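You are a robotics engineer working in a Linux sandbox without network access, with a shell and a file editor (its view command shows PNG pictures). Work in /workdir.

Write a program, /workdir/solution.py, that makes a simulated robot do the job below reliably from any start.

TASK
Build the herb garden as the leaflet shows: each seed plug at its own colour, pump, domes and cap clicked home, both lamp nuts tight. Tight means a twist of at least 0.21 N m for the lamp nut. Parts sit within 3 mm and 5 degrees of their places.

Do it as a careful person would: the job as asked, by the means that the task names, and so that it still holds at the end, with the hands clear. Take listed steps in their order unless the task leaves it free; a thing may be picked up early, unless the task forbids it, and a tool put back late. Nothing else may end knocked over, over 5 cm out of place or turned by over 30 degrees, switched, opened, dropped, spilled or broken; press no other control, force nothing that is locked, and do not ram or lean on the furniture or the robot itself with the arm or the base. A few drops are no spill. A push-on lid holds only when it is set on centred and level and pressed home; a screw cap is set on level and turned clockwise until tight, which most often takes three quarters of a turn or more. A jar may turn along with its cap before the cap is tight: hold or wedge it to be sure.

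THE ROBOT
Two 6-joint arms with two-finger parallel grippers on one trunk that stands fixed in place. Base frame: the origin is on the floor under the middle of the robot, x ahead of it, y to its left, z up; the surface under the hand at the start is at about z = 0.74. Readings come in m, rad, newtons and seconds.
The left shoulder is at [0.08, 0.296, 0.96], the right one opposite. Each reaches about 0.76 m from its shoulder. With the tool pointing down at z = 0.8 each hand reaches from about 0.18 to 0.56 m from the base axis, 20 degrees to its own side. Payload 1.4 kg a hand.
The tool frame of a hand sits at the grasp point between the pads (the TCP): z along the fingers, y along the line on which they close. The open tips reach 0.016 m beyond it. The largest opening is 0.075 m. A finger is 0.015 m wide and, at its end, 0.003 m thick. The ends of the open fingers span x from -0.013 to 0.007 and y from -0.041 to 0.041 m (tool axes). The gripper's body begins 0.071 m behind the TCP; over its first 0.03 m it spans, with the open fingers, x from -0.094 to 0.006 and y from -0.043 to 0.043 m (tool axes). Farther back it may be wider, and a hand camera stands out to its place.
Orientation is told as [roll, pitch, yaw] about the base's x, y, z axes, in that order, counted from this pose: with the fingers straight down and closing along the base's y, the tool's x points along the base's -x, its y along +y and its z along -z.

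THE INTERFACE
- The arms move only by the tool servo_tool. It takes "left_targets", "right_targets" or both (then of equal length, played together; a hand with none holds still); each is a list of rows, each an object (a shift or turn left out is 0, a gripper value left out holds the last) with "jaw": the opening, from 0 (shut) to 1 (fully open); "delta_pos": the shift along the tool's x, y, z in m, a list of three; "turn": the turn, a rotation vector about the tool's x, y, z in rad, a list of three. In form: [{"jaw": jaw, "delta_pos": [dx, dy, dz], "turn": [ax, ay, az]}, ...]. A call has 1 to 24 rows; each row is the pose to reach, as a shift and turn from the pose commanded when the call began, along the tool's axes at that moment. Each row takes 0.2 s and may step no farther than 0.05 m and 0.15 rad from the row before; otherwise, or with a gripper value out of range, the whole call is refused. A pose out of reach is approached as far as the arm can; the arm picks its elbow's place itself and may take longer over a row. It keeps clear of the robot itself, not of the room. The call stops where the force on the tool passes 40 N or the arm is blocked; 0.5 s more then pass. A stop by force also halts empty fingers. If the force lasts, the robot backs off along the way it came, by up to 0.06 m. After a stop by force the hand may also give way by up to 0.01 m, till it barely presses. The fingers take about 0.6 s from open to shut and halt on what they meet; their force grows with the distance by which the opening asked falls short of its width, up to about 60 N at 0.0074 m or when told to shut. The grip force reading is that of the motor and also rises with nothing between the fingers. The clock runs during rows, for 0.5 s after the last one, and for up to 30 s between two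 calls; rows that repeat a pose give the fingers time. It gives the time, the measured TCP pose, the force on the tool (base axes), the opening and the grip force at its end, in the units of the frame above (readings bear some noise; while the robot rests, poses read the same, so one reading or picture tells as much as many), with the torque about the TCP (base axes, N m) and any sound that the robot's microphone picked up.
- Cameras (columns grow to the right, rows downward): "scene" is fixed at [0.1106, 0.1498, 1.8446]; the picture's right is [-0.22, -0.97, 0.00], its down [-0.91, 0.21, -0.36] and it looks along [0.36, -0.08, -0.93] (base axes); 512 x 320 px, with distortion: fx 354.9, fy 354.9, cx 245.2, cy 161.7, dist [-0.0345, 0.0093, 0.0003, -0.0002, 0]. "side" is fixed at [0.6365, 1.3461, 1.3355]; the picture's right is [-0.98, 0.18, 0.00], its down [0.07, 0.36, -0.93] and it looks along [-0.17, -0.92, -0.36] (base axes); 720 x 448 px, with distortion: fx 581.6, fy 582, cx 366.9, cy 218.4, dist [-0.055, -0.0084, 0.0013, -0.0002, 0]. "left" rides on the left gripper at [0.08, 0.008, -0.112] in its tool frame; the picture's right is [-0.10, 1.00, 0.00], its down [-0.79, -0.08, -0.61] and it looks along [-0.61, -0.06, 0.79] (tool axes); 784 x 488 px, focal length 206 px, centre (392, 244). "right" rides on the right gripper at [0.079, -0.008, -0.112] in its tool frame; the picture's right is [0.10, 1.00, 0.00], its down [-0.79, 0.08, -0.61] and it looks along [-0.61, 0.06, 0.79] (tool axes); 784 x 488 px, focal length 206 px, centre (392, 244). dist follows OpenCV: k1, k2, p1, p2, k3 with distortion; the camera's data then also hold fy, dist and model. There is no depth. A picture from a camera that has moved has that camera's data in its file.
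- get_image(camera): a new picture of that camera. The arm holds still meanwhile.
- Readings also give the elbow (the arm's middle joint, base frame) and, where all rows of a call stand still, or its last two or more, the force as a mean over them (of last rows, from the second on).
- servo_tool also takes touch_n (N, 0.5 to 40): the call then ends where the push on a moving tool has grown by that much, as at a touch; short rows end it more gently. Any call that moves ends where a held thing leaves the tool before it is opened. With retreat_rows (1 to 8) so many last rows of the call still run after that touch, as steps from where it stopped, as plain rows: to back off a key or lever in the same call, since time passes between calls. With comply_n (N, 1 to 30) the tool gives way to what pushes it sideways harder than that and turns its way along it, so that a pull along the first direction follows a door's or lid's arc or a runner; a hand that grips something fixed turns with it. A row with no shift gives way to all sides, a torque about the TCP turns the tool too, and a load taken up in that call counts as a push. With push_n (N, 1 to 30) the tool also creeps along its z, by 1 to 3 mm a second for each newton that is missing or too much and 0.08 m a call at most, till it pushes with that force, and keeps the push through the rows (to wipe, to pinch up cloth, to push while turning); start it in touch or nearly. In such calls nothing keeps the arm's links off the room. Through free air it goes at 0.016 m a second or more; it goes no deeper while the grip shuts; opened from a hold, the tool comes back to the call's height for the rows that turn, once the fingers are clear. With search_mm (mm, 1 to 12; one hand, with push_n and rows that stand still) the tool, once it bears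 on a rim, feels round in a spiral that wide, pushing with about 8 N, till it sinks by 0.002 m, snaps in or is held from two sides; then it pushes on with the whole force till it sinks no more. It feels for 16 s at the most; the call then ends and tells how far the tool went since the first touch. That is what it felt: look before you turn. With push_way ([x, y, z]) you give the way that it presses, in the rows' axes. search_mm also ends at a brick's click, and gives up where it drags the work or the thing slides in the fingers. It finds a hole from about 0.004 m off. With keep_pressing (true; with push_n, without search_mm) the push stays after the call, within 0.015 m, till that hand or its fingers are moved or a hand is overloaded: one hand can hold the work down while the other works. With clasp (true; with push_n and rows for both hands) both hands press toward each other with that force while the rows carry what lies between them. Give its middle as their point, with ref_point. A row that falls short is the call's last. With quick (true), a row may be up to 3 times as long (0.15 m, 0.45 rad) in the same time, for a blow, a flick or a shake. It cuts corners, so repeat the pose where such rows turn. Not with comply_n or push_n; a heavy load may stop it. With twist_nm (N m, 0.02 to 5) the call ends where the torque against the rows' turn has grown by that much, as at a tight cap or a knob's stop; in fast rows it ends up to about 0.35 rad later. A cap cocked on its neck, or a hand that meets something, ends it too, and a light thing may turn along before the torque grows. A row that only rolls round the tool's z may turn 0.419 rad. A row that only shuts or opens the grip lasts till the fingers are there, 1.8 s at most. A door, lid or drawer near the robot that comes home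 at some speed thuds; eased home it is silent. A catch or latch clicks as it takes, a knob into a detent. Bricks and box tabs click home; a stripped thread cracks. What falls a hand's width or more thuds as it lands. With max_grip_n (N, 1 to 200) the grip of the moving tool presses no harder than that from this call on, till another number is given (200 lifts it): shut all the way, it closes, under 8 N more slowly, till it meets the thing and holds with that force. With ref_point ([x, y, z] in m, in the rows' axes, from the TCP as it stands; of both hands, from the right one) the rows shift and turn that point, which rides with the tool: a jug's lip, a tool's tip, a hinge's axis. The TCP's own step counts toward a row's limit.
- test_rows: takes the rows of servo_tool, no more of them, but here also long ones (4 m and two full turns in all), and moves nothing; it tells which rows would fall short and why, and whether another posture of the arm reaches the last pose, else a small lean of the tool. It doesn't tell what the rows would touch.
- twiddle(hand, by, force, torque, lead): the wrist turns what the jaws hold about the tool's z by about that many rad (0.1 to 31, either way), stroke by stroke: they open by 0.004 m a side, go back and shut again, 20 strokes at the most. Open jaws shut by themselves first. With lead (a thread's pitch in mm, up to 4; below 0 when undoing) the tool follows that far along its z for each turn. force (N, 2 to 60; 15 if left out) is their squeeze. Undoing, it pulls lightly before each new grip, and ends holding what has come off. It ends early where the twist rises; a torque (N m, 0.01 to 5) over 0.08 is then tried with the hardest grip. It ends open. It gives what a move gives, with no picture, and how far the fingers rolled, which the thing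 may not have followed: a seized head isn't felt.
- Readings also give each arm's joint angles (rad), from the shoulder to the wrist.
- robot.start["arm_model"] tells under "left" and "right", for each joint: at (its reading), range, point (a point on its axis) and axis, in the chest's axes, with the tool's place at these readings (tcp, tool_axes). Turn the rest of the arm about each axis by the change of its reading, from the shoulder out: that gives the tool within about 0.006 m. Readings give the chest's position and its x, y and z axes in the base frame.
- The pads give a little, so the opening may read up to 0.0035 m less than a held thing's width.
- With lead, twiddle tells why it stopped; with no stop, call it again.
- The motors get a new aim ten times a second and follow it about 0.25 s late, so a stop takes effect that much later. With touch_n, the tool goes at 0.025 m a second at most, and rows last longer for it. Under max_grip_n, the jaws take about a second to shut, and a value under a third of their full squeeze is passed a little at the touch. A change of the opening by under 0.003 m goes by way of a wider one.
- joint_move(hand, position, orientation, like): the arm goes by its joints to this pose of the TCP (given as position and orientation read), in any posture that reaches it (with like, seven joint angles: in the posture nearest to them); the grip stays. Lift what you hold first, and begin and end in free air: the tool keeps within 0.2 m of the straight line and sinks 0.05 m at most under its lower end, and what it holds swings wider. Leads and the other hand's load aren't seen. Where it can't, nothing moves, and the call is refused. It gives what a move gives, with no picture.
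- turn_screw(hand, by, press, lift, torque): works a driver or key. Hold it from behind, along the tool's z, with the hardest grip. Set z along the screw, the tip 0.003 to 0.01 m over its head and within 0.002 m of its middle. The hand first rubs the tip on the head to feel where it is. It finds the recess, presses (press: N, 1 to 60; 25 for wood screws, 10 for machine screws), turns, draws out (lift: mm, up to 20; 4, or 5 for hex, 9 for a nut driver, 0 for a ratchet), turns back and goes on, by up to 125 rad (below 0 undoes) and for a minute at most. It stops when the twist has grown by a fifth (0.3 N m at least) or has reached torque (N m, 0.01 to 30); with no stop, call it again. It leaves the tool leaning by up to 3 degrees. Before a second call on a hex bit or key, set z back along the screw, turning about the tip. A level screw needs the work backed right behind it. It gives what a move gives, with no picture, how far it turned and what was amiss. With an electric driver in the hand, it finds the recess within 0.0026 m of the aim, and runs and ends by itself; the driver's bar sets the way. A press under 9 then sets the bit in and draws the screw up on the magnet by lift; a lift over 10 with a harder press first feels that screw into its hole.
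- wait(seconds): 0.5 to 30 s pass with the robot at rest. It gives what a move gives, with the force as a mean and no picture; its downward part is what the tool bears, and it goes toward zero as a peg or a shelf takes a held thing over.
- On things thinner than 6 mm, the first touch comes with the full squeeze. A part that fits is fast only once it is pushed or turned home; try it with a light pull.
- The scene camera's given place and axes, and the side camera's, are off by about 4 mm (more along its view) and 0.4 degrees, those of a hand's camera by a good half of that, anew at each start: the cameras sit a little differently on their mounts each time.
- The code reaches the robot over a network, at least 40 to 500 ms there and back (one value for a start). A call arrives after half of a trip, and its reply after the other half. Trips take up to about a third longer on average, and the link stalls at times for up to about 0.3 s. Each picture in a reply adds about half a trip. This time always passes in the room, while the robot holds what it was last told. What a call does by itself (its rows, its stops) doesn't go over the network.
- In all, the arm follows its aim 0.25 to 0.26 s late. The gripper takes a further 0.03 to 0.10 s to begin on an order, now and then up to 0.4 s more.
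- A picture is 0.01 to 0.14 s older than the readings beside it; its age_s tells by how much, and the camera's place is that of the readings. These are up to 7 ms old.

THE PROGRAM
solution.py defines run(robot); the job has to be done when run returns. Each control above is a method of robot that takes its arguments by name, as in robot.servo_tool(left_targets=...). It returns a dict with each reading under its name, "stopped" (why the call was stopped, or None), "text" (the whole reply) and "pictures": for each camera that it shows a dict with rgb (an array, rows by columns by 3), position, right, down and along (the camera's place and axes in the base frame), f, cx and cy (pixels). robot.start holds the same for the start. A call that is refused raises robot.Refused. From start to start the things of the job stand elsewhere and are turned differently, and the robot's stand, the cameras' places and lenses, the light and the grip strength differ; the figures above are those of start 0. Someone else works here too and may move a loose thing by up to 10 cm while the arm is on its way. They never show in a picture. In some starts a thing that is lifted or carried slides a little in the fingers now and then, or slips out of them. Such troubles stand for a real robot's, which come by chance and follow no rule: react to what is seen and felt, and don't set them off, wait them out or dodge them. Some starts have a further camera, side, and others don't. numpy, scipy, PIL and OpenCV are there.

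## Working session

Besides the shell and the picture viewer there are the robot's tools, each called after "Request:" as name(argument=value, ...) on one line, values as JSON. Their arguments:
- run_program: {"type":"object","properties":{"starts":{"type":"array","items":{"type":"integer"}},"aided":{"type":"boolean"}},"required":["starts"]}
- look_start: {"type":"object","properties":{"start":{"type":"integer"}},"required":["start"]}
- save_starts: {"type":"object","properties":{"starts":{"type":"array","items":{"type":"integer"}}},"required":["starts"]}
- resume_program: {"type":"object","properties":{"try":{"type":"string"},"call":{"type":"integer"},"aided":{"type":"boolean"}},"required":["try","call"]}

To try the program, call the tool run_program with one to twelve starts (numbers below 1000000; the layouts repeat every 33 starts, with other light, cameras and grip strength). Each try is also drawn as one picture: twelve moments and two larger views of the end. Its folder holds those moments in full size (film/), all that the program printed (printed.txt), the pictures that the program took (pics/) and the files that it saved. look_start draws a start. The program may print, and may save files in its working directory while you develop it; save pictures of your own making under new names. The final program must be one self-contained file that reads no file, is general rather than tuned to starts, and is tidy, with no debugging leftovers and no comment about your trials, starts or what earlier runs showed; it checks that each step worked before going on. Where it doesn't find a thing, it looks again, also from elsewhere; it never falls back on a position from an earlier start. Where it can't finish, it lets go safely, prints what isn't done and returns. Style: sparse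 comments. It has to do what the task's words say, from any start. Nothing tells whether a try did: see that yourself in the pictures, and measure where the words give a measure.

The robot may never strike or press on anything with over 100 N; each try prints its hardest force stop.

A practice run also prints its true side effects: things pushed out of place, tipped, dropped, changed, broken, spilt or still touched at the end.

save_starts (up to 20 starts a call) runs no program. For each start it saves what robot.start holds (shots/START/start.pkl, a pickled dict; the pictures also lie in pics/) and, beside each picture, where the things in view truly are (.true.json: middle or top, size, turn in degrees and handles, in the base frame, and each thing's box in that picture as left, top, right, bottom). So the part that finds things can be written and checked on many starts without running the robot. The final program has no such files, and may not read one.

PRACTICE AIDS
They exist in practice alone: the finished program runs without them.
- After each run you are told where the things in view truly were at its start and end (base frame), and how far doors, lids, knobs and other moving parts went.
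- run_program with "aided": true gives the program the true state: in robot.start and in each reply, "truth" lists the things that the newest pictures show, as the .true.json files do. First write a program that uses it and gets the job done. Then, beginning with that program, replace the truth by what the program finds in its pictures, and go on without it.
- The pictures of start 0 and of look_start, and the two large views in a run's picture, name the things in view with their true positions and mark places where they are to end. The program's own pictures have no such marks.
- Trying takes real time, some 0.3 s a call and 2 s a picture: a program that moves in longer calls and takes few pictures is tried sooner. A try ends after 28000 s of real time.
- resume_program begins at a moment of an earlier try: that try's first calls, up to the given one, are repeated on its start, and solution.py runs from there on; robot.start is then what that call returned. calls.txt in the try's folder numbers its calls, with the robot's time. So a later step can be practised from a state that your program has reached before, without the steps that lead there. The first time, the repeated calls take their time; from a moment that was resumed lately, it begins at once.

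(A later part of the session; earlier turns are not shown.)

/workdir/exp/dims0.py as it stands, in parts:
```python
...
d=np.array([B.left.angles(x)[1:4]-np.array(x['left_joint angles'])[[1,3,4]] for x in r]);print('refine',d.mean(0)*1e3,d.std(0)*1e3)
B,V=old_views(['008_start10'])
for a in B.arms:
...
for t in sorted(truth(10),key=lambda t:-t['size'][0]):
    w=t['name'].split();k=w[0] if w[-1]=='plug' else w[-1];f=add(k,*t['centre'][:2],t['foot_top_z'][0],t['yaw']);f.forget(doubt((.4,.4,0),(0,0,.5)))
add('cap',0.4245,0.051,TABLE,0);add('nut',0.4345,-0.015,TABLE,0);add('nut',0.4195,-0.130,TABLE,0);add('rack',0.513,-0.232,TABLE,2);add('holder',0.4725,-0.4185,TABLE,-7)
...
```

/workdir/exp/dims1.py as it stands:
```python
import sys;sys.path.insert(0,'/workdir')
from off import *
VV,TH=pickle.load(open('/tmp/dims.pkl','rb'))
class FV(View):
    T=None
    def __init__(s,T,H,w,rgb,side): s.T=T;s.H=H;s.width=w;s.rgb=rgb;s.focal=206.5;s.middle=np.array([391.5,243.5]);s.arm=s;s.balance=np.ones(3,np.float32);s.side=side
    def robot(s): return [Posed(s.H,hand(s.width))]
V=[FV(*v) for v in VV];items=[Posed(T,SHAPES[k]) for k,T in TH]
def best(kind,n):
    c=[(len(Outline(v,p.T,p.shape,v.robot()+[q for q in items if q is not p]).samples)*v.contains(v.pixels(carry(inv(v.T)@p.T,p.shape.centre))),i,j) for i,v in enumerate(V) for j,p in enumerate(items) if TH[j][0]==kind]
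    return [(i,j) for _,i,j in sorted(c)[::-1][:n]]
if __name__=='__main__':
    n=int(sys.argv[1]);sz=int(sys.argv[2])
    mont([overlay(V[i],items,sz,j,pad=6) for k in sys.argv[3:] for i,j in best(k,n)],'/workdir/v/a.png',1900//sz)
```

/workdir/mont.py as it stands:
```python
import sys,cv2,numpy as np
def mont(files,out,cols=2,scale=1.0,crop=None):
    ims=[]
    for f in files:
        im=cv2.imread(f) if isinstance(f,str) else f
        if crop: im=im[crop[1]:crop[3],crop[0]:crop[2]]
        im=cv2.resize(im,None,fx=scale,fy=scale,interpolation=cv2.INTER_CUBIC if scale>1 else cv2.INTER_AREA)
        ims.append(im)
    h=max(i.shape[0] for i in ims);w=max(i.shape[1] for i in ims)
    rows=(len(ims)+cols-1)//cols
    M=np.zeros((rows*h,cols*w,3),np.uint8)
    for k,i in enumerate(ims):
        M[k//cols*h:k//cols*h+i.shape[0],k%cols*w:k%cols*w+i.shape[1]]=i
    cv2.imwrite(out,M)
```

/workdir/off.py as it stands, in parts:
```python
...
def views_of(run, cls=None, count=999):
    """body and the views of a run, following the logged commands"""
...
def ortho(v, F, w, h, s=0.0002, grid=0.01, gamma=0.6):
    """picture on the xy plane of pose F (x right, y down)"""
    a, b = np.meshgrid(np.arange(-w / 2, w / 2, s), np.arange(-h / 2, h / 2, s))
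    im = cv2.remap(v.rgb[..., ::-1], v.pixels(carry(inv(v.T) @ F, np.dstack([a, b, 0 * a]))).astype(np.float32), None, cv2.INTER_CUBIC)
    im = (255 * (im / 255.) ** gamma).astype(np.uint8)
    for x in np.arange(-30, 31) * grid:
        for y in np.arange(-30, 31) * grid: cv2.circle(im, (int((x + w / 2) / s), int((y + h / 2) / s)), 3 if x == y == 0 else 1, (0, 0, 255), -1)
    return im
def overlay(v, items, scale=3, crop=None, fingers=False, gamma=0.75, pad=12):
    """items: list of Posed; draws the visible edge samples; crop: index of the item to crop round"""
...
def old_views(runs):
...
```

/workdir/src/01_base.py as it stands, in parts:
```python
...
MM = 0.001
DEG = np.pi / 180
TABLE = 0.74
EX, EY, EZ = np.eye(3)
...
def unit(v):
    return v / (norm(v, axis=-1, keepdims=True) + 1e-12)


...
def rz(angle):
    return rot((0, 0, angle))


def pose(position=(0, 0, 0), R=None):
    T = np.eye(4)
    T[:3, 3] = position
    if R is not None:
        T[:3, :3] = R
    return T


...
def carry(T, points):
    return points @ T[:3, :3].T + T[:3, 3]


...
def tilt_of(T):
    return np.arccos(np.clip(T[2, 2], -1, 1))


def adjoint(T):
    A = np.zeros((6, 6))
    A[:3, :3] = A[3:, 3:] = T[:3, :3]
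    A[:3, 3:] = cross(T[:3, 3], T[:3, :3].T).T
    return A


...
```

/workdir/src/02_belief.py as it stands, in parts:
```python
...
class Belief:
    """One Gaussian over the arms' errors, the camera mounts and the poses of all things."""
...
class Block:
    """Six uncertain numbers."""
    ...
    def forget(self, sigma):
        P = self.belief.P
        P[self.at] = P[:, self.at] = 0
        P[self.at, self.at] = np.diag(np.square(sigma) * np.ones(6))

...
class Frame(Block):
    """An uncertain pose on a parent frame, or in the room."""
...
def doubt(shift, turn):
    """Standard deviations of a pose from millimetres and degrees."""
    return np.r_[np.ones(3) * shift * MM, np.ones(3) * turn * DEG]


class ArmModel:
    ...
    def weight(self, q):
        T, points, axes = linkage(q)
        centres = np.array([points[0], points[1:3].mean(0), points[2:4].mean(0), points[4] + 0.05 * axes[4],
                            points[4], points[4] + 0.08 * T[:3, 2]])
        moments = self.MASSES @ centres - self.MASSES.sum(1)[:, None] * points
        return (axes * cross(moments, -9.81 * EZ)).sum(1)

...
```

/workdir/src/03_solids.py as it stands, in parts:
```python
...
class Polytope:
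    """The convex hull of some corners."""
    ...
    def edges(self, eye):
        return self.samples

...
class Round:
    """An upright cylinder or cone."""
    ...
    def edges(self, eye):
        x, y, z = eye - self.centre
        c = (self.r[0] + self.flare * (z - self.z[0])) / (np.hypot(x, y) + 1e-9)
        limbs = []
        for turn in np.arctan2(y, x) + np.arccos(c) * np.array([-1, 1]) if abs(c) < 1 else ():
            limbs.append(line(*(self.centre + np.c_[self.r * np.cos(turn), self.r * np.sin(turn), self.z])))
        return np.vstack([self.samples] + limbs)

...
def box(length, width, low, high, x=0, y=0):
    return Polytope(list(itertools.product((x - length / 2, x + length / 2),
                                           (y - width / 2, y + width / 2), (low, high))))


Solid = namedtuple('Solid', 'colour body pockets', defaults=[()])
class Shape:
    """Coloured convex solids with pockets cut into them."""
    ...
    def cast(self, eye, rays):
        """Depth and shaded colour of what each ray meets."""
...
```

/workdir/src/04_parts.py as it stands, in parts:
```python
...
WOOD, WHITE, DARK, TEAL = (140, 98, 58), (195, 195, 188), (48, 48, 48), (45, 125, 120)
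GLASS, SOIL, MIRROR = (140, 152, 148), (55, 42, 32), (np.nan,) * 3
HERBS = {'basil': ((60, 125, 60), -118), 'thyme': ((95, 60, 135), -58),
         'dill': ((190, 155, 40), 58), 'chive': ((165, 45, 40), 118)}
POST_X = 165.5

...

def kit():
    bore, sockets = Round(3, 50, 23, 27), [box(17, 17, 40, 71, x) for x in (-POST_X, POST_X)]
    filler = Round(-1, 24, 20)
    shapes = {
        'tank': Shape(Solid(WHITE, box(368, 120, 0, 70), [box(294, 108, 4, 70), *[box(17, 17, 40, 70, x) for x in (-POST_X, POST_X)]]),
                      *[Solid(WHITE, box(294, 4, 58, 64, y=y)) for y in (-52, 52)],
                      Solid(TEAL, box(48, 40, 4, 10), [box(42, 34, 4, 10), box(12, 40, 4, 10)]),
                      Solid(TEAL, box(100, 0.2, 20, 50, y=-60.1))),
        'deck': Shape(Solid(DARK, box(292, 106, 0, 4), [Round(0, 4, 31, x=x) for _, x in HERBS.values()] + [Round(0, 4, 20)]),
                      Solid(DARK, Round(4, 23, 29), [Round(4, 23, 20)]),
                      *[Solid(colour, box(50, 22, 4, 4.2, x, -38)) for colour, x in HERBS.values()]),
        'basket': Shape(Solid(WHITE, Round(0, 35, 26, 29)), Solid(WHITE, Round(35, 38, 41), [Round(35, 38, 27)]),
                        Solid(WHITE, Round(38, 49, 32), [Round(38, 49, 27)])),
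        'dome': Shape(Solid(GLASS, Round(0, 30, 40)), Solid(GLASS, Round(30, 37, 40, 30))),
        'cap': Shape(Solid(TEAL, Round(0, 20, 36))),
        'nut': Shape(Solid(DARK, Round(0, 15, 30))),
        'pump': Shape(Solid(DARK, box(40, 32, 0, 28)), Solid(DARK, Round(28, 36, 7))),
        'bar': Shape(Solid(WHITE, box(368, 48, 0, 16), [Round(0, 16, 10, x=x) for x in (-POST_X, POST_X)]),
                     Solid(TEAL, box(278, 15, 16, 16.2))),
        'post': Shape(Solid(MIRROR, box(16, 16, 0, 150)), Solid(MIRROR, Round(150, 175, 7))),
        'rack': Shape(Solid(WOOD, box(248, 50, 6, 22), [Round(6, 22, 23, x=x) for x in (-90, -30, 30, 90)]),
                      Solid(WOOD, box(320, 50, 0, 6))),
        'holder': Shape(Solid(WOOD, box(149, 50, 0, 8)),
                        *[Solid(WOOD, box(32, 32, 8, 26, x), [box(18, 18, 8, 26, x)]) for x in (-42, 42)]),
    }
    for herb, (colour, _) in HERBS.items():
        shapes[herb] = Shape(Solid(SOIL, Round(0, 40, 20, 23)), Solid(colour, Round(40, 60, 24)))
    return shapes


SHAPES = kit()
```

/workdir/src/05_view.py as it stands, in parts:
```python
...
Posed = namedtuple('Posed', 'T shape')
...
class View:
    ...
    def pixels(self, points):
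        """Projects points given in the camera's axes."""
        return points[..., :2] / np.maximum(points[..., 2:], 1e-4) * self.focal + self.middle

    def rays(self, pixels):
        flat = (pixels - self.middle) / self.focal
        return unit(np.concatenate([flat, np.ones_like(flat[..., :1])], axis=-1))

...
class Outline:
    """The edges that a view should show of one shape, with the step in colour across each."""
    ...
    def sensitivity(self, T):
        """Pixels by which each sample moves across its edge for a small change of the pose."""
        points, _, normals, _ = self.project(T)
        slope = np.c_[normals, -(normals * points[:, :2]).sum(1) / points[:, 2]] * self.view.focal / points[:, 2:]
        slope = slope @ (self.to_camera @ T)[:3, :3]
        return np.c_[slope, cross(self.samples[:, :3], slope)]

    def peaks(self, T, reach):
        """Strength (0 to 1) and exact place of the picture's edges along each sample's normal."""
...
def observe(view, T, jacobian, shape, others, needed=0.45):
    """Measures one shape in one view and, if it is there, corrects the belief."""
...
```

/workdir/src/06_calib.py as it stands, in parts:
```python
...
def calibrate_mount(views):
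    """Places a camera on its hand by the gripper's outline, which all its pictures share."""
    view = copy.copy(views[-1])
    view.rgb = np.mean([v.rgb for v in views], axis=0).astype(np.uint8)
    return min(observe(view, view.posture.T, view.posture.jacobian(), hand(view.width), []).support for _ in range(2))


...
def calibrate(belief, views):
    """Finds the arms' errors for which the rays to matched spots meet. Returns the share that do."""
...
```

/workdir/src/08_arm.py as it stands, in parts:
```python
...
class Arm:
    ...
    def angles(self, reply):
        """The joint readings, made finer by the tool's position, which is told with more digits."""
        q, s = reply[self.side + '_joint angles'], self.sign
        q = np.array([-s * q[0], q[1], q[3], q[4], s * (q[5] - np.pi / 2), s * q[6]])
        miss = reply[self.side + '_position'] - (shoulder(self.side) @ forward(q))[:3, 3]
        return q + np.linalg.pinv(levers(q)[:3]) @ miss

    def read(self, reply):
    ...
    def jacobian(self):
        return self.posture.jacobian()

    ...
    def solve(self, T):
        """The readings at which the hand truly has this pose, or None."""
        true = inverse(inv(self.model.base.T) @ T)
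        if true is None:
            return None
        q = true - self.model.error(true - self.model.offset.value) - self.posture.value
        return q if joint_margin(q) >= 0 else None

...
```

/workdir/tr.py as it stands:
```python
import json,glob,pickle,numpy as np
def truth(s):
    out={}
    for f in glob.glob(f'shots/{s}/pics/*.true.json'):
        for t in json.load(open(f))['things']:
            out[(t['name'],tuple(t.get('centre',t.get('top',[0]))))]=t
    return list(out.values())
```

View /workdir/v/a.png

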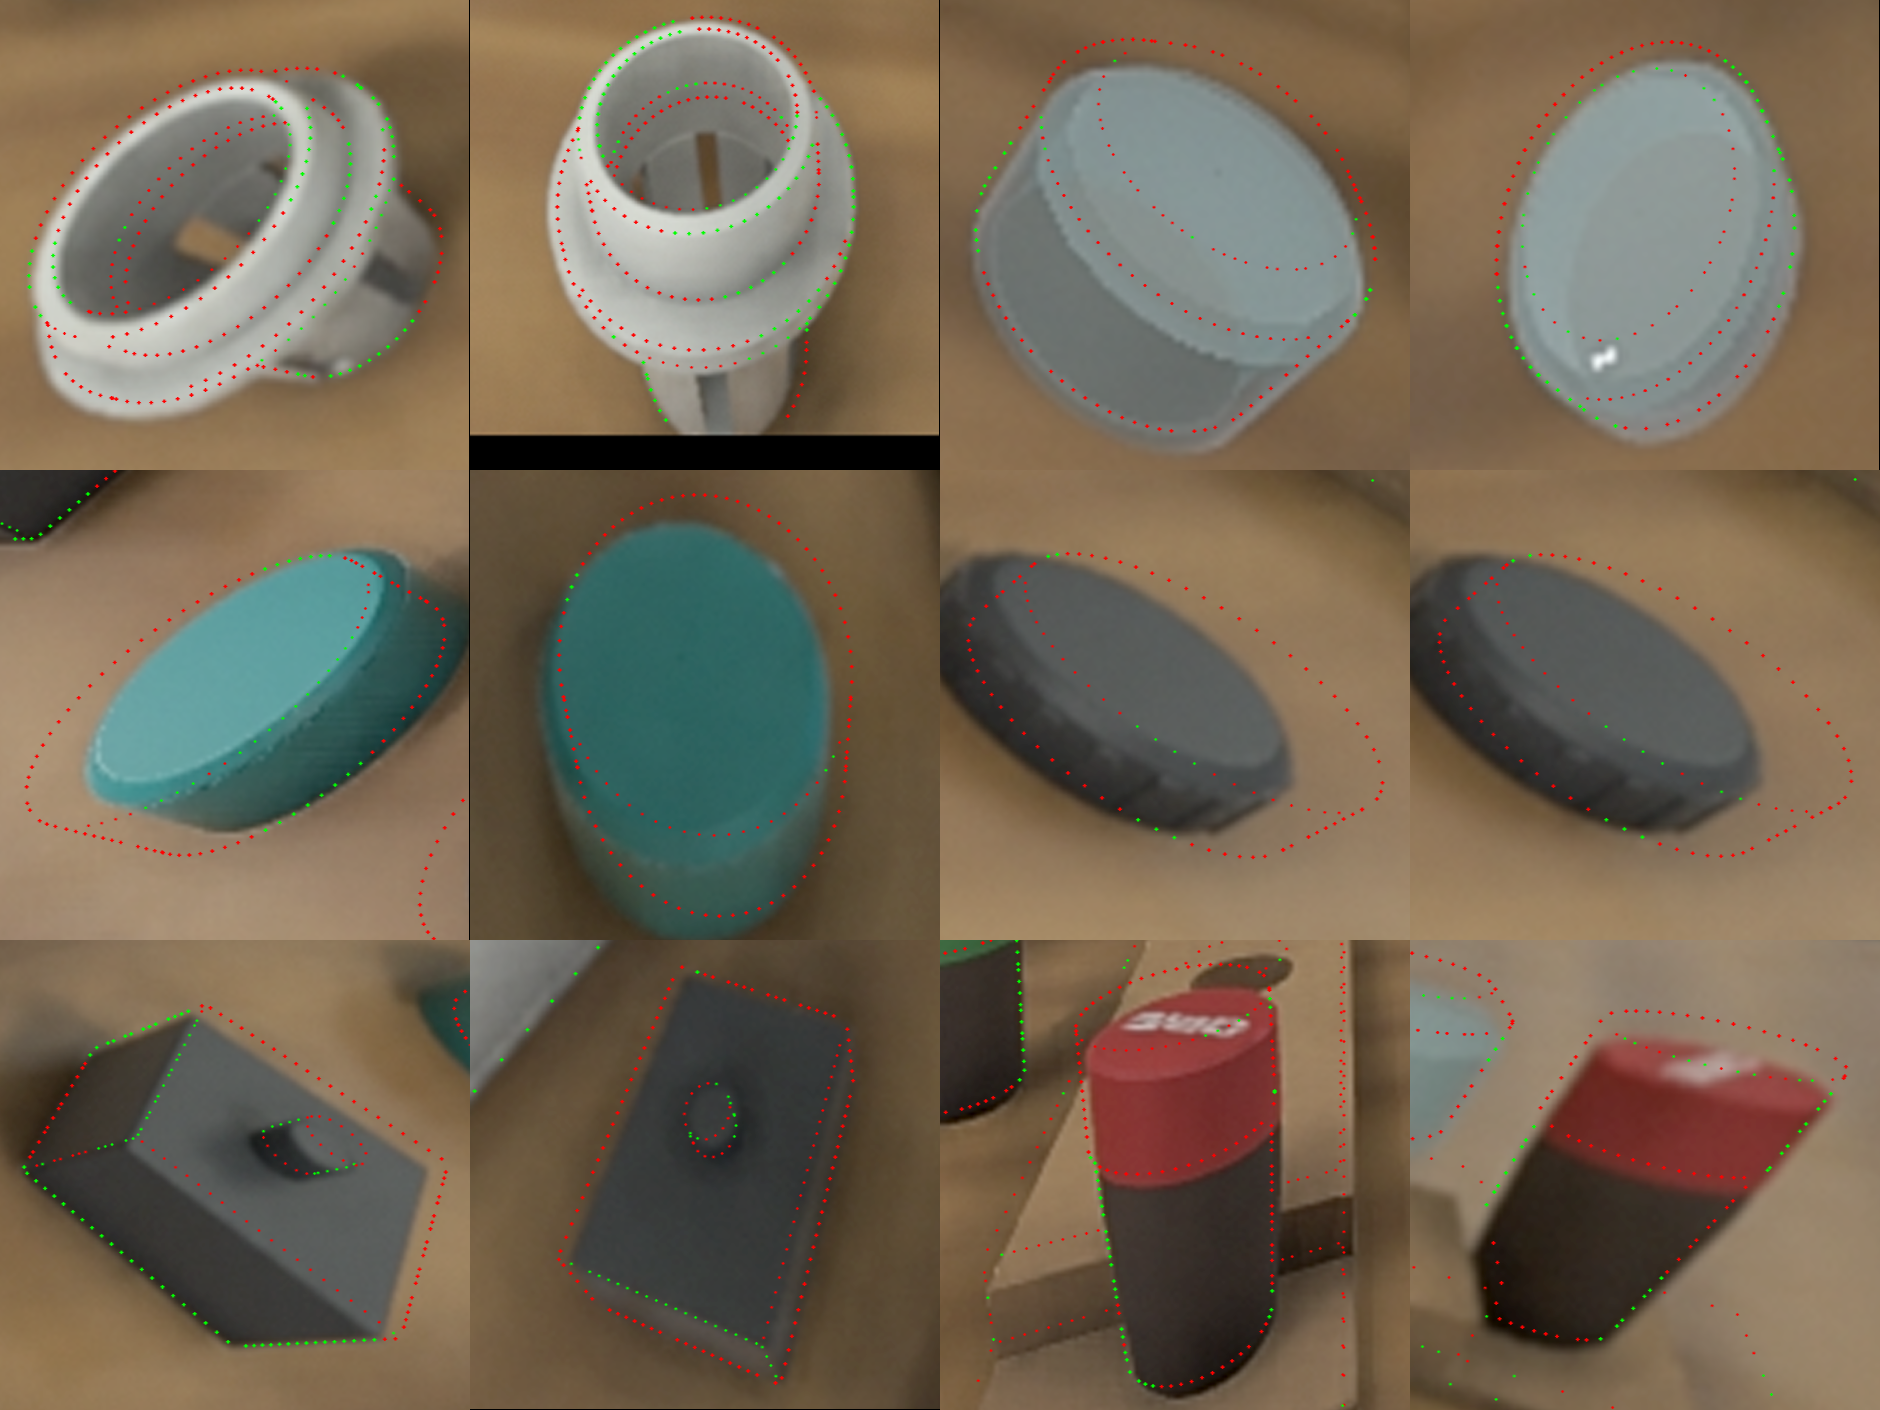

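```bash
cd /workdir && sed -i 's/return q + np.linalg.pinv(levers(q)\[:3\]) @ miss/return q + 0.3 * np.linalg.pinv(levers(q)[:3]) @ miss/' src/08_arm.py && cat > exp/dims2.py <<'EOF'
import sys;sys.path.insert(0,'/workdir')
from off import *
from tr import truth
import json
Belief.SLOTS=125
def tank(L=368,W=120,H=70,l=294,w=108,fl=4,s=17,px=165.5,lw=4,l0=58,l1=64,sl=48,sw=40,sh=10,il=42,iw=34,gap=12,al=100,a0=20,a1=50):
    return Shape(Solid(WHITE, box(L,W,0,H), [box(l,w,fl,H), *[box(s,s,40,H,x) for x in (-px,px)]]),*[Solid(WHITE, box(l,lw,l0,l1,y=y*(w-lw)/2)) for y in (-1,1)],
      Solid(TEAL, box(sl,sw,fl,sh), [box(il,iw,fl,sh), box(gap,sw,fl,sh)]),Solid(TEAL, box(al,0.2,a0,a1,y=-W/2-.1)))
def deck(L=292,W=106,t=4,d=31,x1=58,x2=118,no=29,ni=20,nh=22,ll=50,lw=22,ly=-38):
    X=(-x2,-x1,x1,x2);b=Round(0,nh,ni)
    return Shape(Solid(DARK, box(L,W,0,t), [Round(0,t,d,x=x) for x in X]+[b]),Solid(DARK, Round(t,nh,no), [b]),*[Solid(c, box(ll,lw,t,t+.2,x,ly)) for (c,_),x in zip(HERBS.values(),X)])
def basket(d0=26,d1=29,f0=33,f1=36,fd=41,h=47,co=32,ci=27):
    b=Round(f0,h,ci);return Shape(Solid(WHITE, Round(0,f0,d0,d1)), Solid(WHITE, Round(f0,f1,fd), [b]),Solid(WHITE, Round(f1,h,co), [b]))
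def dome(d=40,h1=29,h=35,d2=33): return Shape(Solid(GLASS, Round(0,h1,d)), Solid(GLASS, Round(h1,h,d,d2)))
def cap(d=36,h1=14,h=16,d2=33): return Shape(Solid(TEAL, Round(0,h1,d)), Solid(TEAL, Round(h1,h,d,d2)))
def nut(d=30,h1=10,h=12,d2=26): return Shape(Solid(DARK, Round(0,h1,d)), Solid(DARK, Round(h1,h,d,d2)))
def pump(L=40,W=32,h1=26,h=35,d=8): return Shape(Solid(DARK, box(L,W,0,h1)), Solid(DARK, Round(h1,h,d)))
def bar(L=368,W=48,h=15,d=10,px=165.5,l=278,w=15): return Shape(Solid(WHITE, box(L,W,0,h), [Round(0,h,d,x=x) for x in (-px,px)]),Solid(TEAL, box(l,w,h,h+.2)))
def post(w=16,h1=150,h=174,d=7): return Shape(Solid(MIRROR, box(w,w,0,h1)), Solid(MIRROR, Round(h1,h,d)))
def rack(L=248,W=50,h=22,d=23,p=60,L2=320,W2=50,t=6): return Shape(Solid(WOOD, box(L,W,t,h), [Round(t,h,d,x=x*p) for x in (-1.5,-.5,.5,1.5)]),Solid(WOOD, box(L2,W2,0,t)))
def holder(L=149,W=50,t=8,w=32,h=26,p=42,i=18): return Shape(Solid(WOOD, box(L,W,0,t)),*[Solid(WOOD, box(w,w,t,h,x), [box(i,i,t,h,x)]) for x in (-p,p)])
def plug(d0=20,d1=23,h1=40,h=59,d=24,*,c): return Shape(Solid(SOIL, Round(0,h1,d0,d1)), Solid(c, Round(h1,h,d)))
FN={f.__name__:f for f in (tank,deck,basket,dome,cap,nut,pump,bar,post,rack,holder,plug)}
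import os
B,V=old_views(['008_start10'])
for a in B.arms: calibrate_mount([v for v in V if v.arm is a and v.width>0.07])
calibrate(B.belief,V)
things=[]
def add(k,x,y,z,yaw): f=Frame(B.belief,pose((x,y,z),rz(yaw*DEG)),doubt((5,5,0),(0,0,3)));f.kind=k;things.append(f);return f
for t in sorted(truth(10),key=lambda t:-t['size'][0]):
    w=t['name'].split();k=w[0] if w[-1]=='plug' else w[-1];f=add(k,*t['centre'][:2],t['foot_top_z'][0],t['yaw']);f.forget(doubt((.3,.3,0),(0,0,.5) if k!='post' else 1))
add('cap',0.4245,0.051,TABLE,0);add('nut',0.4345,-0.015,TABLE,0);add('nut',0.4195,-0.130,TABLE,0);add('rack',0.513,-0.232,TABLE,2);add('holder',0.4725,-0.4185,TABLE,-7)
T0=[f.T for f in things]
BL={k:[Block(B.belief,2.) for _ in range(0,len(f.__defaults__),6)] for k,f in FN.items()}
def par(k): d=np.array(FN[k].__defaults__,float);return d+np.concatenate([b.value for b in BL[k]])[:len(d)]+0.013*np.sin(np.arange(len(d))+1)
def make(kind,x): return plug(*x,c=HERBS[kind][0]) if kind in HERBS else FN[kind](*x)
key=lambda k:'plug' if k in HERBS else k
bel=B.belief;P0=bel.P.copy();total=np.zeros(bel.size);sh=bel.shift
def shift(s): global total;total=total+s;sh(s)
bel.shift=shift
for v in [V[i] for i in (20,21,34,0)]:
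    for f in things[:3]: observe(v,f.T,f.jacobian(),SHAPES[f.kind],[],0.35)
bel.P=P0
for sig in (2.5,2.5,2,2,1.5,1.5,1.2,1,1,0.8,0.7,0.7,0.6,0.6):
    S={k:make(k,par(key(k))) for k in {f.kind for f in things}};D={k:[make(k,par(key(k))+e*1e-3) for e in np.eye(len(par(key(k))))] for k in S}
    H=np.zeros((bel.size,)*2);b=np.zeros(bel.size);sup=[]
    for v in V:
        Jv=v.jacobian()
        for f in things:
            T=f.T;o=Outline(v,T,S[f.kind],v.robot()+[Posed(g.T,S[g.kind]) for g in things if g is not f])
            if len(o.samples)<8: continue
            Jp=o.sensitivity(T);eye=carry(inv(T),v.T[:3,3]);E0=S[f.kind].edges(eye)
            Jd=np.array([((E[o.index,:3]-o.samples[:,:3])*Jp[:,:3]).sum(1)/1e-3 if len(E)==len(E0) else np.zeros(len(Jp)) for E in (d.edges(eye) for d in D[f.kind])]).T
            st,pl=o.peaks(T,6);sg=max(0.6,sig*min(1,0.2/norm(eye)));w=st*np.exp(-(pl/sg)**2/2);sup.append((f.kind,(st*np.exp(-(pl/1.2)**2/2)).max(1)@o.weight/o.weight.sum()))
            w*=(np.maximum(o.weight,0.4)/(0.1+w.sum(1))/0.7**2*min(1,0.2/norm(eye))**2)[:,None];A=np.c_[Jp,Jd];M=np.zeros((A.shape[1],bel.size));M[:6]=adjoint(inv(T))@(f.jacobian()-Jv)
            M[np.arange(6,len(M)),np.concatenate([np.arange(bel.size)[x.at] for x in BL[key(f.kind)]])[:len(M)-6]]=1
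            u=np.flatnonzero(M.any(0));M=M[:,u];H[np.ix_(u,u)]+=M.T@(A.T*w.sum(1)@A)@M;b[u]+=M.T@(A.T@(w*pl).sum(1))
    shift(P0@np.linalg.solve(np.eye(bel.size)+H@P0,b+H@total)-total)
print({k:np.median([s for a,s in sup if a==k]).round(2).item() for k in dict(sup)})
for k,f in FN.items(): print(k,' '.join(f'{n}={x:.1f}' for n,x in zip(f.__code__.co_varnames,par(k))))
for f,T in zip(things,T0): print(f.kind,((f.T[:2,3]-T[:2,3])/MM).round(1),round(tilt_of(f.T)/DEG,1),end='; ')
pickle.dump(([(v.T,v.posture.T,v.width,v.rgb,v.arm.side) for v in V],[(f.kind,f.T) for f in things]),open('/tmp/dims.pkl','wb'))
pickle.dump(S,open('/tmp/shapes.pkl','wb'))
EOF
sed -i "s|^VV,TH=|import os\nif os.environ.get('FIT'): SHAPES=pickle.load(open('/tmp/shapes.pkl','rb'))\nVV,TH=|" exp/dims1.py
time python exp/dims2.py; FIT=1 python exp/dims1.py 2 400 basket dome cap nut pump chive
```

```text
calibrated 503 28889 0.0007267100113925052
{'tank': 0.82, 'bar': 0.91, 'deck': 0.86, 'basket': 0.62, 'pump': 0.76, 'dill': 0.73, 'cap': 0.71, 'nut': 0.86, 'dome': 0.83, 'basil': 0.75, 'chive': 0.82, 'post': 0.74, 'rack': 0.69, 'holder': 0.69, 'thyme': 0.83}
tank L=367.7 W=119.6 H=68.4 l=294.0 w=107.5 fl=6.6 s=16.8 px=165.9 lw=0.6 l0=58.4 l1=68.1 sl=46.0 sw=38.1 sh=12.2 il=41.5 iw=33.8 gap=13.2 al=99.6 a0=20.1 a1=50.3
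deck L=291.2 W=106.0 t=4.0 d=31.2 x1=57.8 x2=117.7 no=26.4 ni=20.5 nh=22.2 ll=48.3 lw=21.6 ly=-37.4
basket d0=24.1 d1=31.8 f0=35.8 f1=37.1 fd=42.7 h=48.3 co=32.0 ci=26.7
dome d=39.8 h1=27.9 h=32.8 d2=33.8
cap d=35.5 h1=16.4 h=17.6 d2=35.5
nut d=30.7 h1=10.9 h=12.7 d2=29.4
pump L=39.4 W=31.4 h1=26.7 h=34.6 d=7.1
bar L=368.2 W=48.2 h=15.0 d=9.9 px=166.0 l=279.2 w=15.5
post w=15.6 h1=154.5 h=177.8 d=7.2
rack L=251.3 W=51.9 h=18.6 d=23.4 p=59.9 L2=320.1 W2=51.5 t=10.3
holder L=146.2 W=49.8 t=6.3 w=30.5 h=28.5 p=43.8 i=19.2
plug d0=18.7 d1=24.1 h1=40.5 h=58.1 d=23.7
tank [0.4 0.1] 0.0; bar [-0.2 -0.4] 0.0; deck [-0.5  0.2] 0.0; basket [-0.5  0.4] 0.0; basket [0.8 0.2] 0.0; basket [ 0.3 -0.4] 0.0; basket [-0.4 -0.3] 0.0; pump [ 0.  -0.3] 0.0; dome [0.5 0.4] 0.0; dome [-0.3 -0.1] 0.0; basil [-0.1  0.3] 0.0; thyme [-0.2 -0.2] 0.0; dill [ 0.1 -0.1] 0.0; chive [0.1 0. ] 0.0; post [-0.3 -0. ] 0.0; post [0.3 0.2] 0.1; cap [5.3 1.6] 0.0; nut [ 5.6 -0.2] 0.0; nut [5.2 3.8] 0.0; rack [ 2.3 -0. ] 0.0; holder [ 1.6 -0.3] 0.0; 
real	1m9.822s
user	1m4.273s
sys	0m4.918s
```

View /workdir/v/a.png

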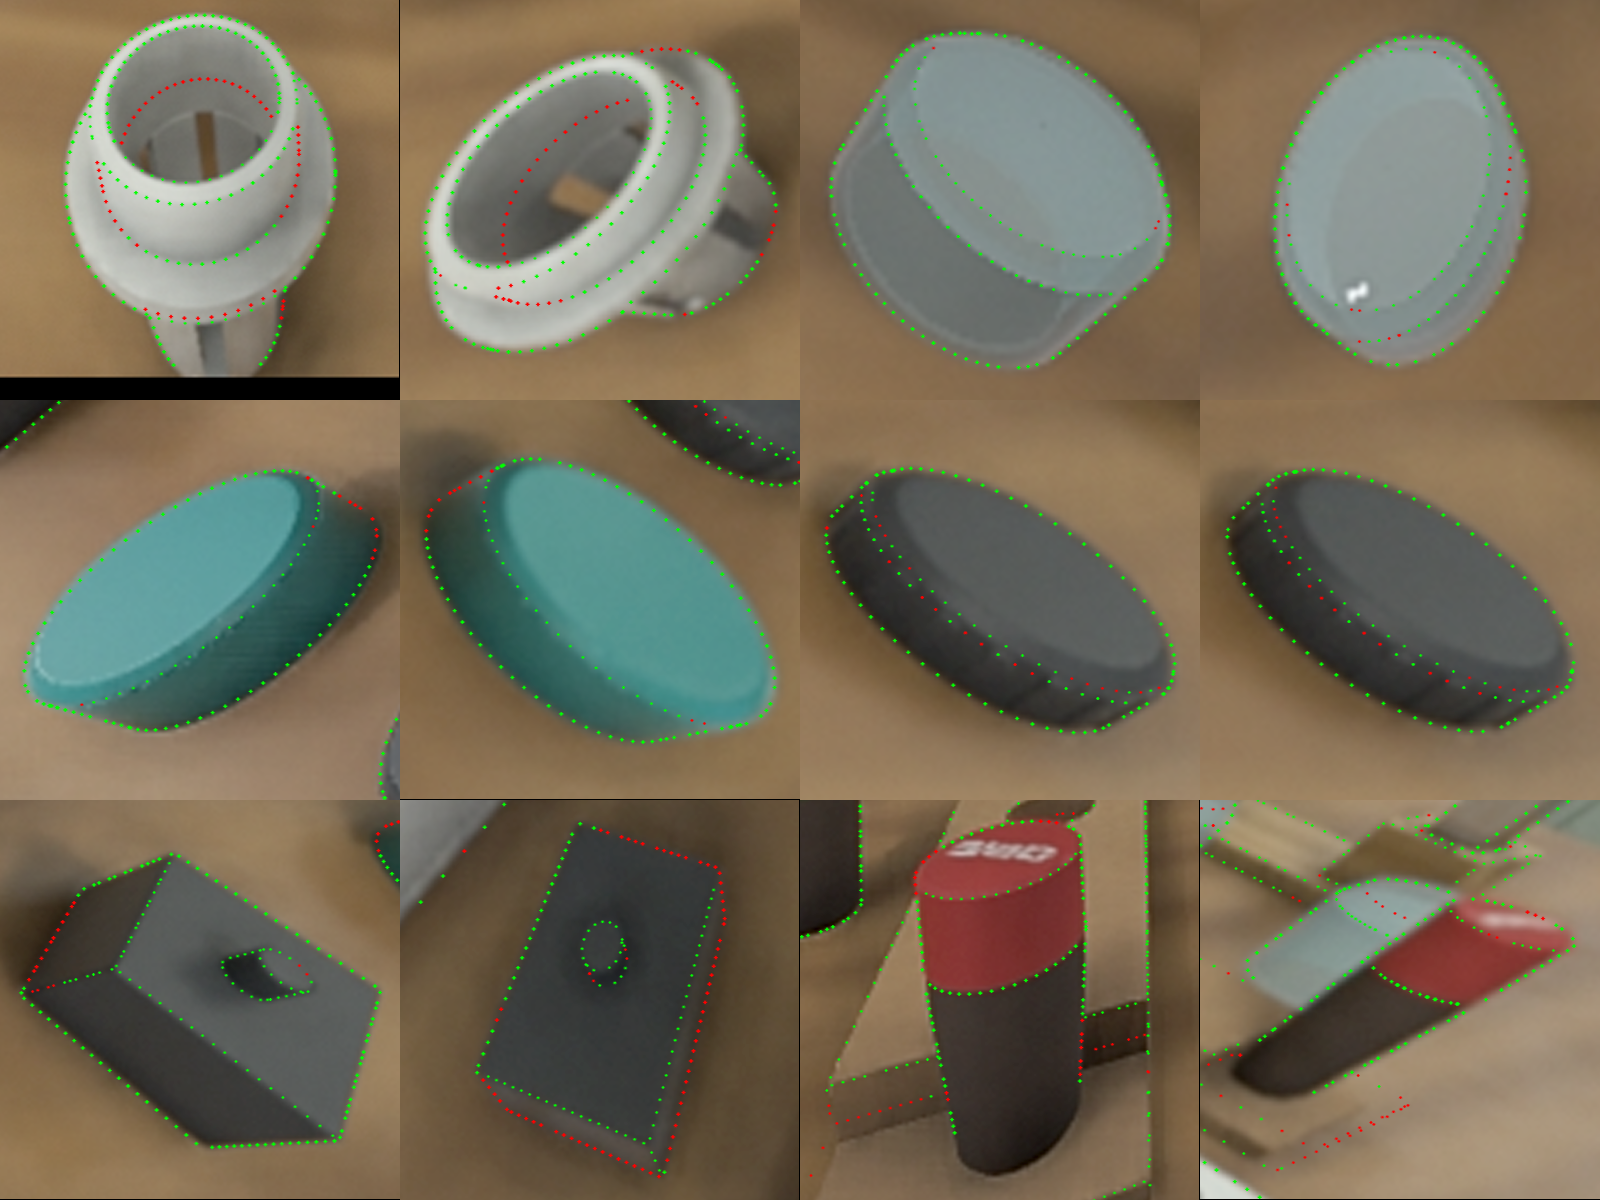

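```bash
cd /workdir && cat > /tmp/t5.py <<'EOF'
import sys;sys.path.insert(0,'/workdir/exp')
from dims1 import *
ims=[overlay(V[i],items,620,j,pad=6) for k in ('holder','post','rack') for i,j in best(k,1)]
T=items[0].T
def at(i,T,p,r=50):
    c=V[i].pixels(carry(inv(V[i].T)@T,np.array(p)));return overlay(V[i],items,310/r,(*(c-r),*(c+r)),gamma=1)
ims+=[at(15,T,(-0.15,0.02,0.06),75),at(16,T,(0,0.02,0.03),80),at(6,items[2].T,(0,0,0.01),50)]
mont(ims,'v/a.png',3)
EOF
FIT=1 python /tmp/t5.py
```

```text
(no output)
```

View /workdir/v/a.png

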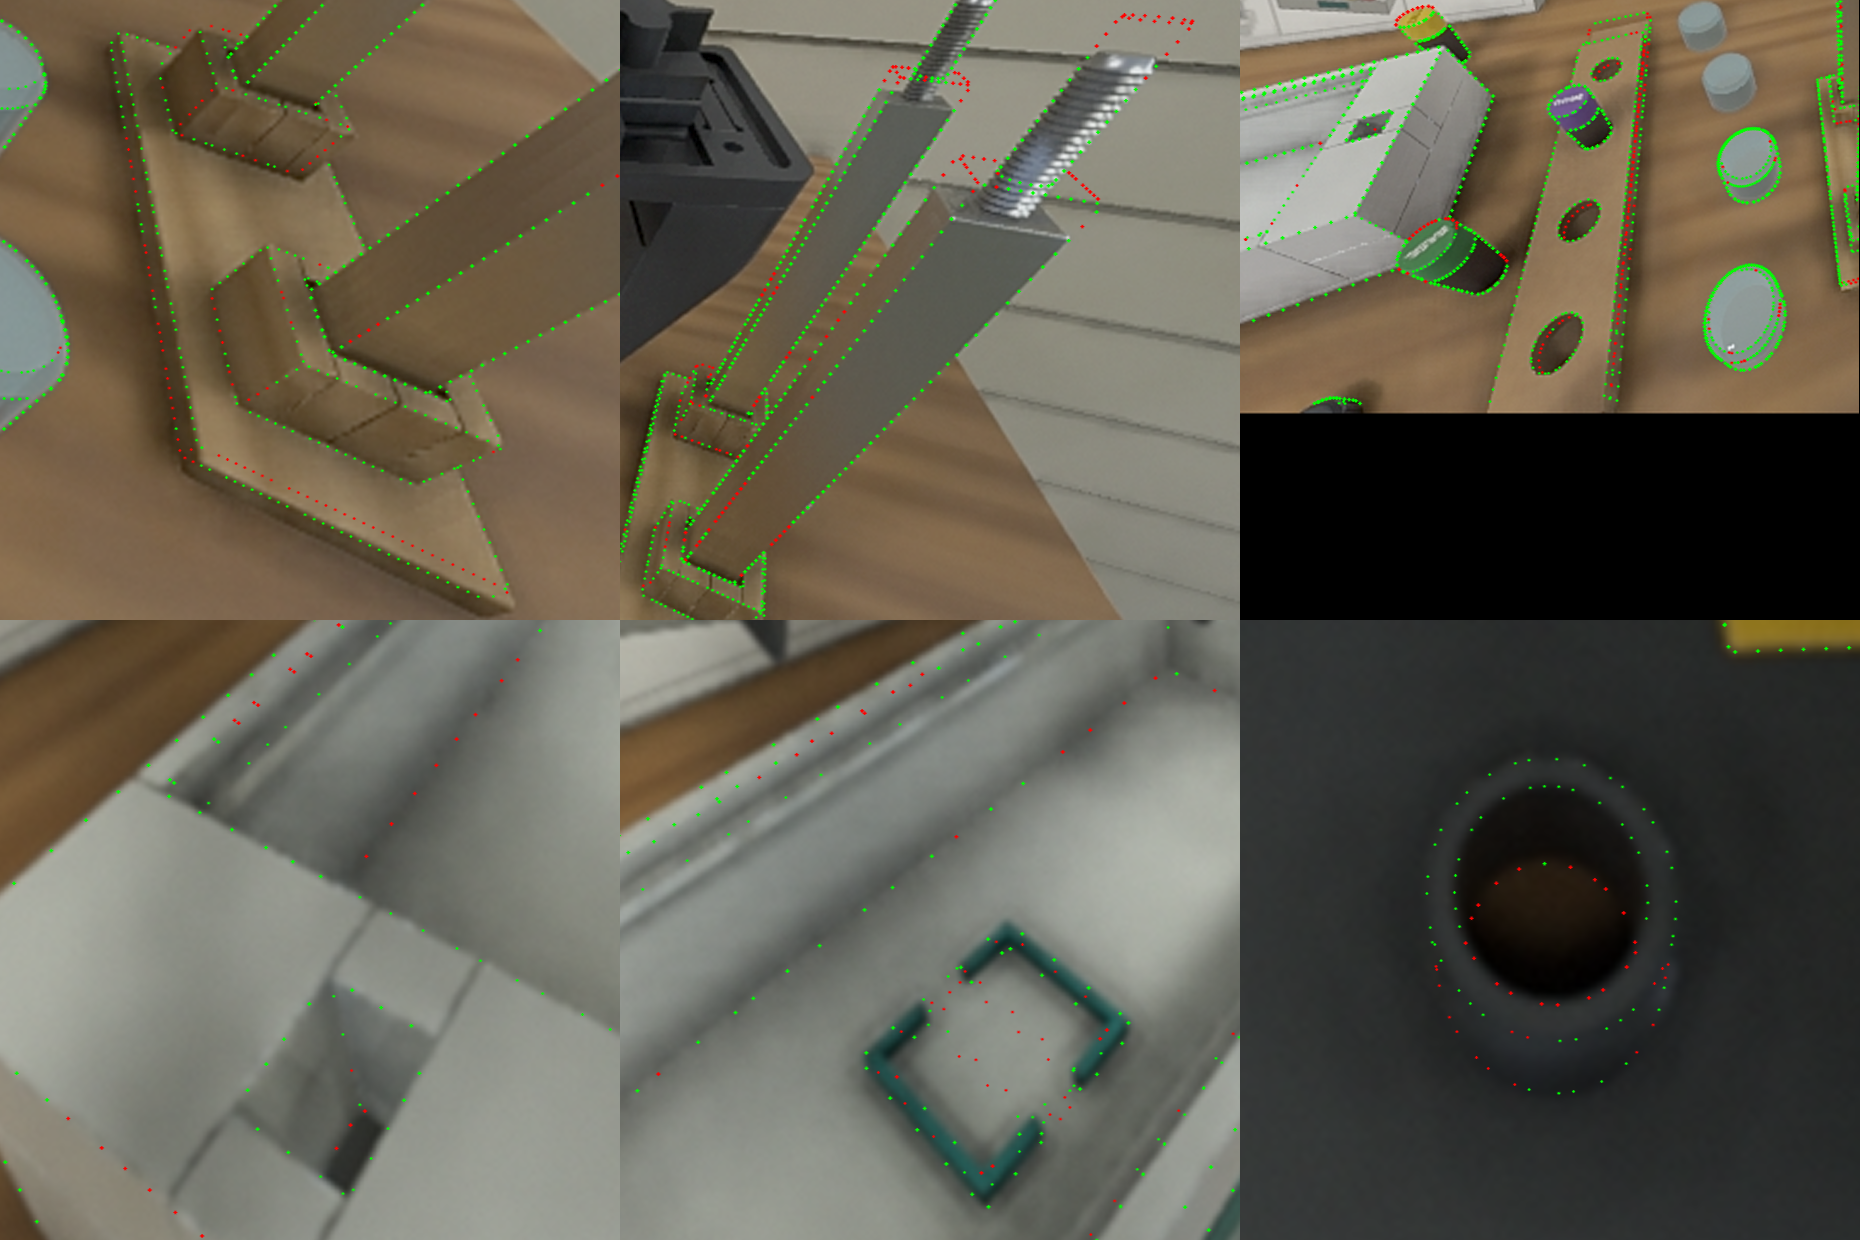

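```bash
cd /workdir && python - <<'EOF'
p='src/04_parts.py';s=open(p).read()
a=s.index('def kit');b=s.index('SHAPES = kit()')
s=s[:a]+'''def kit():
    bore, filler, ends = Round(28, 49, 26.8), Round(0, 22.8, 20.4), (-POST_X, POST_X)
    shapes = {
        'tank': Shape(Solid(WHITE, box(368, 119.8, 0, 69.4), [box(294, 107.6, 7, 69.4)]
                            + [box(17, 17, 40, 69.4, x) for x in ends]),
                      Solid(TEAL, box(46, 38, 7, 13), [box(41.6, 33.6, 7, 13), box(13, 38, 7, 13)]),
                      Solid(TEAL, box(100, 0.2, 20.8, 51, y=-60))),
        'deck': Shape(Solid(DARK, box(291.6, 106, 0, 4.5), [Round(0, 4.5, 31, x=x) for _, x in HERBS.values()]
                            + [filler]),
                      Solid(DARK, Round(4.5, 22.8, 26.6), [filler]),
                      *[Solid(colour, box(48.4, 21.6, 4.5, 4.8, x, -37.4)) for colour, x in HERBS.values()]),
        'basket': Shape(Solid(WHITE, Round(0, 35.8, 24.4, 30), [bore]), Solid(WHITE, Round(35.8, 37.8, 42.4), [bore]),
                        Solid(WHITE, Round(37.8, 49, 32), [bore])),
        'dome': Shape(Solid(GLASS, Round(0, 28.6, 39.8)), Solid(GLASS, Round(28.6, 33.6, 39.8, 33.8))),
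        'cap': Shape(Solid(TEAL, Round(0, 18.2, 35.6))),
        'nut': Shape(Solid(DARK, Round(0, 13, 30.4))),
        'pump': Shape(Solid(DARK, box(39.7, 31.7, 0, 27.6)), Solid(DARK, Round(27.6, 35.5, 7.2))),
        'bar': Shape(Solid(WHITE, box(368, 48, 0, 15.7), [Round(0, 15.7, 10, x=x) for x in ends]),
                     Solid(TEAL, box(279.4, 15.6, 15.7, 15.9))),
        'post': Shape(Solid(MIRROR, box(15.8, 15.8, 0, 149.7)), Solid(MIRROR, Round(149.7, 174.5, 7.4))),
        'rack': Shape(Solid(WOOD, box(251, 52, 6, 19.5), [Round(6, 19.5, 23.4, x=x) for x in (-90, -30, 30, 90)]),
                      Solid(WOOD, box(320, 52, 0, 6))),
        'holder': Shape(Solid(WOOD, box(150, 50, 0, 8)),
                        *[Solid(WOOD, box(30, 30, 8, 29, x), [box(18.4, 18.4, 8, 29, x)]) for x in (-42, 42)]),
        'leaflet': Shape(Solid(WHITE, Polytope([(x + d, y, z) for x, z in ((0, 0), (189, 233))
                                                for d in (0, 3) for y in (-210, 210)]))),
    }
    for herb, (colour, _) in HERBS.items():
        shapes[herb] = Shape(Solid(SOIL, Round(0, 41.3, 18.7, 24)), Solid(colour, Round(41.3, 59, 24)))
    return shapes


'''+s[b:]
s=s.replace('POST_X = 165.5','POST_X = 166')
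open(p,'w').write(s)
EOF
cat >> off.py <<'EOF'
def true_things(layout):
    from tr import truth
    out = []
    for t in sorted(truth(layout % 33), key=lambda t: -t['size'][0]):
        w = t['name'].split(); out.append((w[0] if w[-1] == 'plug' else w[-1], pose((*t['centre'][:2], t['foot_top_z'][0]), rz(t['yaw'] * DEG)), t))
    return out
EOF
cat > exp/cols.py <<'EOF'
import sys;sys.path.insert(0,'/workdir')
from off import *
np.set_printoptions(precision=0)
ims=[]
for run in ['012_start4','012_start10']+[f'013_start{s}' for s in (0,1,3,8,21)]:
    B,V=views_of(run,count=14)
    ms=[calibrate_mount([v for v in V if v.arm is a]) for a in B.arms];sh=calibrate(B.belief,V)
    things=[]
    for k,T,t in true_things(int(run.split('start')[1])):
        if t['tilt']<10: f=Frame(B.belief,T,doubt((.5,.5,0),(0,0,.5)));f.kind=k;things.append(f)
    for f in things:
        for v in V: observe(v,f.T,f.jacobian(),SHAPES[f.kind],[Posed(g.T,SHAPES[g.kind]) for g in things if g is not f])
    sc=[Posed(g.T,SHAPES[g.kind]) for g in things]
    for a in B.arms:
        C={}
        for v in V:
            if v.arm is not a: continue
            uv=np.mgrid[0:784:3,0:488:3].reshape(2,-1).T;r=v.rays(uv)@v.T[:3,:3].T;d,c,o=cast(sc+v.robot(),v.T[:3,3],r);p=v.rgb[uv[:,1],uv[:,0]];X=v.T[:3,3]+d[:,None]*r
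            for n,col in dict(wood=WOOD,white=WHITE,dark=DARK,teal=TEAL,glass=GLASS,**{k:h[0] for k,h in HERBS.items()}).items():
                m=(unit(c)@unit(np.array(col,float))>0.999999)&(o<len(sc))&(abs(X[:,0]-0.52)<0.25)&(abs(X[:,1])<0.55);C.setdefault(n,[]).append(p[m])
            C.setdefault('hand',[]).append(p[o==len(sc)])
        print(run[9:],a.side[0],' '.join(n[:2]+'%d,%d,%d'%tuple(np.median(np.vstack(c),0)) for n,c in C.items() if len(np.vstack(c))>3))
    O=[ortho(v,pose((0.55,0,TABLE+0.019),np.c_[-EY,-EX,-EZ]),1.4,0.75,0.0022,1,1) for v in V];W=[]
    for v in V: w=copy.copy(v);w.rgb=np.dstack([(~v.hidden).astype(np.uint8)*255]*3);W.append(ortho(w,pose((0.55,0,TABLE+0.019),np.c_[-EY,-EX,-EZ]),1.4,0.75,0.0022,1,1)/255.)
    ims.append(((np.array(O)*W).sum(0)/(np.sum(W,0)+1e-6)).astype(np.uint8))
mont(ims[:6],'v/a.png',3)
EOF
python exp/cols.py | grep -v calibrated
```

```text
4 l wo133,102,69 wh152,151,148 da62,62,60 te201,203,200 gl114,101,80 ba107,101,67 th83,68,105 di135,121,59 ch138,67,62 ha43,44,43
4 r wo127,98,65 wh152,154,149 da60,62,61 te200,203,198 gl125,114,104 ba104,89,58 th103,82,77 di132,103,55 ch117,76,57 ha43,44,43
10 l wo119,92,61 wh157,159,151 da49,51,49 te69,128,123 gl102,112,106 ba62,104,62 th81,64,100 di148,124,41 ch130,69,62 ha39,40,38
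10 r wo114,88,60 wh159,159,155 da51,51,50 te63,131,130 gl117,130,127 ba62,100,63 th90,65,104 di138,115,40 ch131,51,47 ha38,39,38
0 l wo138,104,70 wh173,170,161 da62,62,62 te67,145,141 gl129,132,122 ba74,120,73 th104,76,122 di172,144,49 ch157,63,57 ha47,47,44
0 r wo177,134,90 wh225,219,207 da87,85,81 te110,202,197 gl175,185,177 ba109,161,98 th140,104,140 di174,140,66 ch209,92,80 ha62,61,59
1 l wo141,107,72 wh179,176,170 da61,61,61 te84,149,148 gl130,131,123 ba89,127,81 th105,86,117 di162,137,50 ch136,58,54 ha48,48,47
1 r wo158,123,87 wh211,214,213 da69,71,73 te96,175,179 gl158,178,181 ba99,157,107 th138,119,171 di203,172,70 ch156,65,62 ha58,60,62
3 l wo119,89,57 wh151,148,139 da49,48,45 te82,131,125 gl104,108,103 ba63,95,58 th80,59,92 di127,101,36 ch118,47,42 ha39,38,36
3 r wo122,94,65 wh171,171,169 da51,52,51 te96,148,149 gl115,128,132 ba68,108,73 th86,68,100 di76,58,48 ch140,54,51 ha43,44,46
8 l wo124,91,58 wh151,147,136 da51,49,46 te137,138,129 gl105,108,99 ba63,95,59 th94,70,98 di143,114,39 ch131,58,49 ha43,41,38
8 r wo141,107,71 wh182,180,171 da69,68,64 te206,205,196 gl127,126,119 ba85,130,80 th110,85,129 di168,136,54 ch153,83,75 ha49,48,47
21 l wo129,96,62 wh166,162,154 da51,50,48 te71,142,135 gl110,113,106 ba84,119,81 th90,67,97 di145,121,39 ch115,45,41 ha42,41,39
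21 r wo138,106,73 wh195,196,193 da67,68,68 te105,169,169 gl132,145,146 ba85,121,83 th119,93,134 di147,126,57 ch132,60,54 ha48,49,50
```

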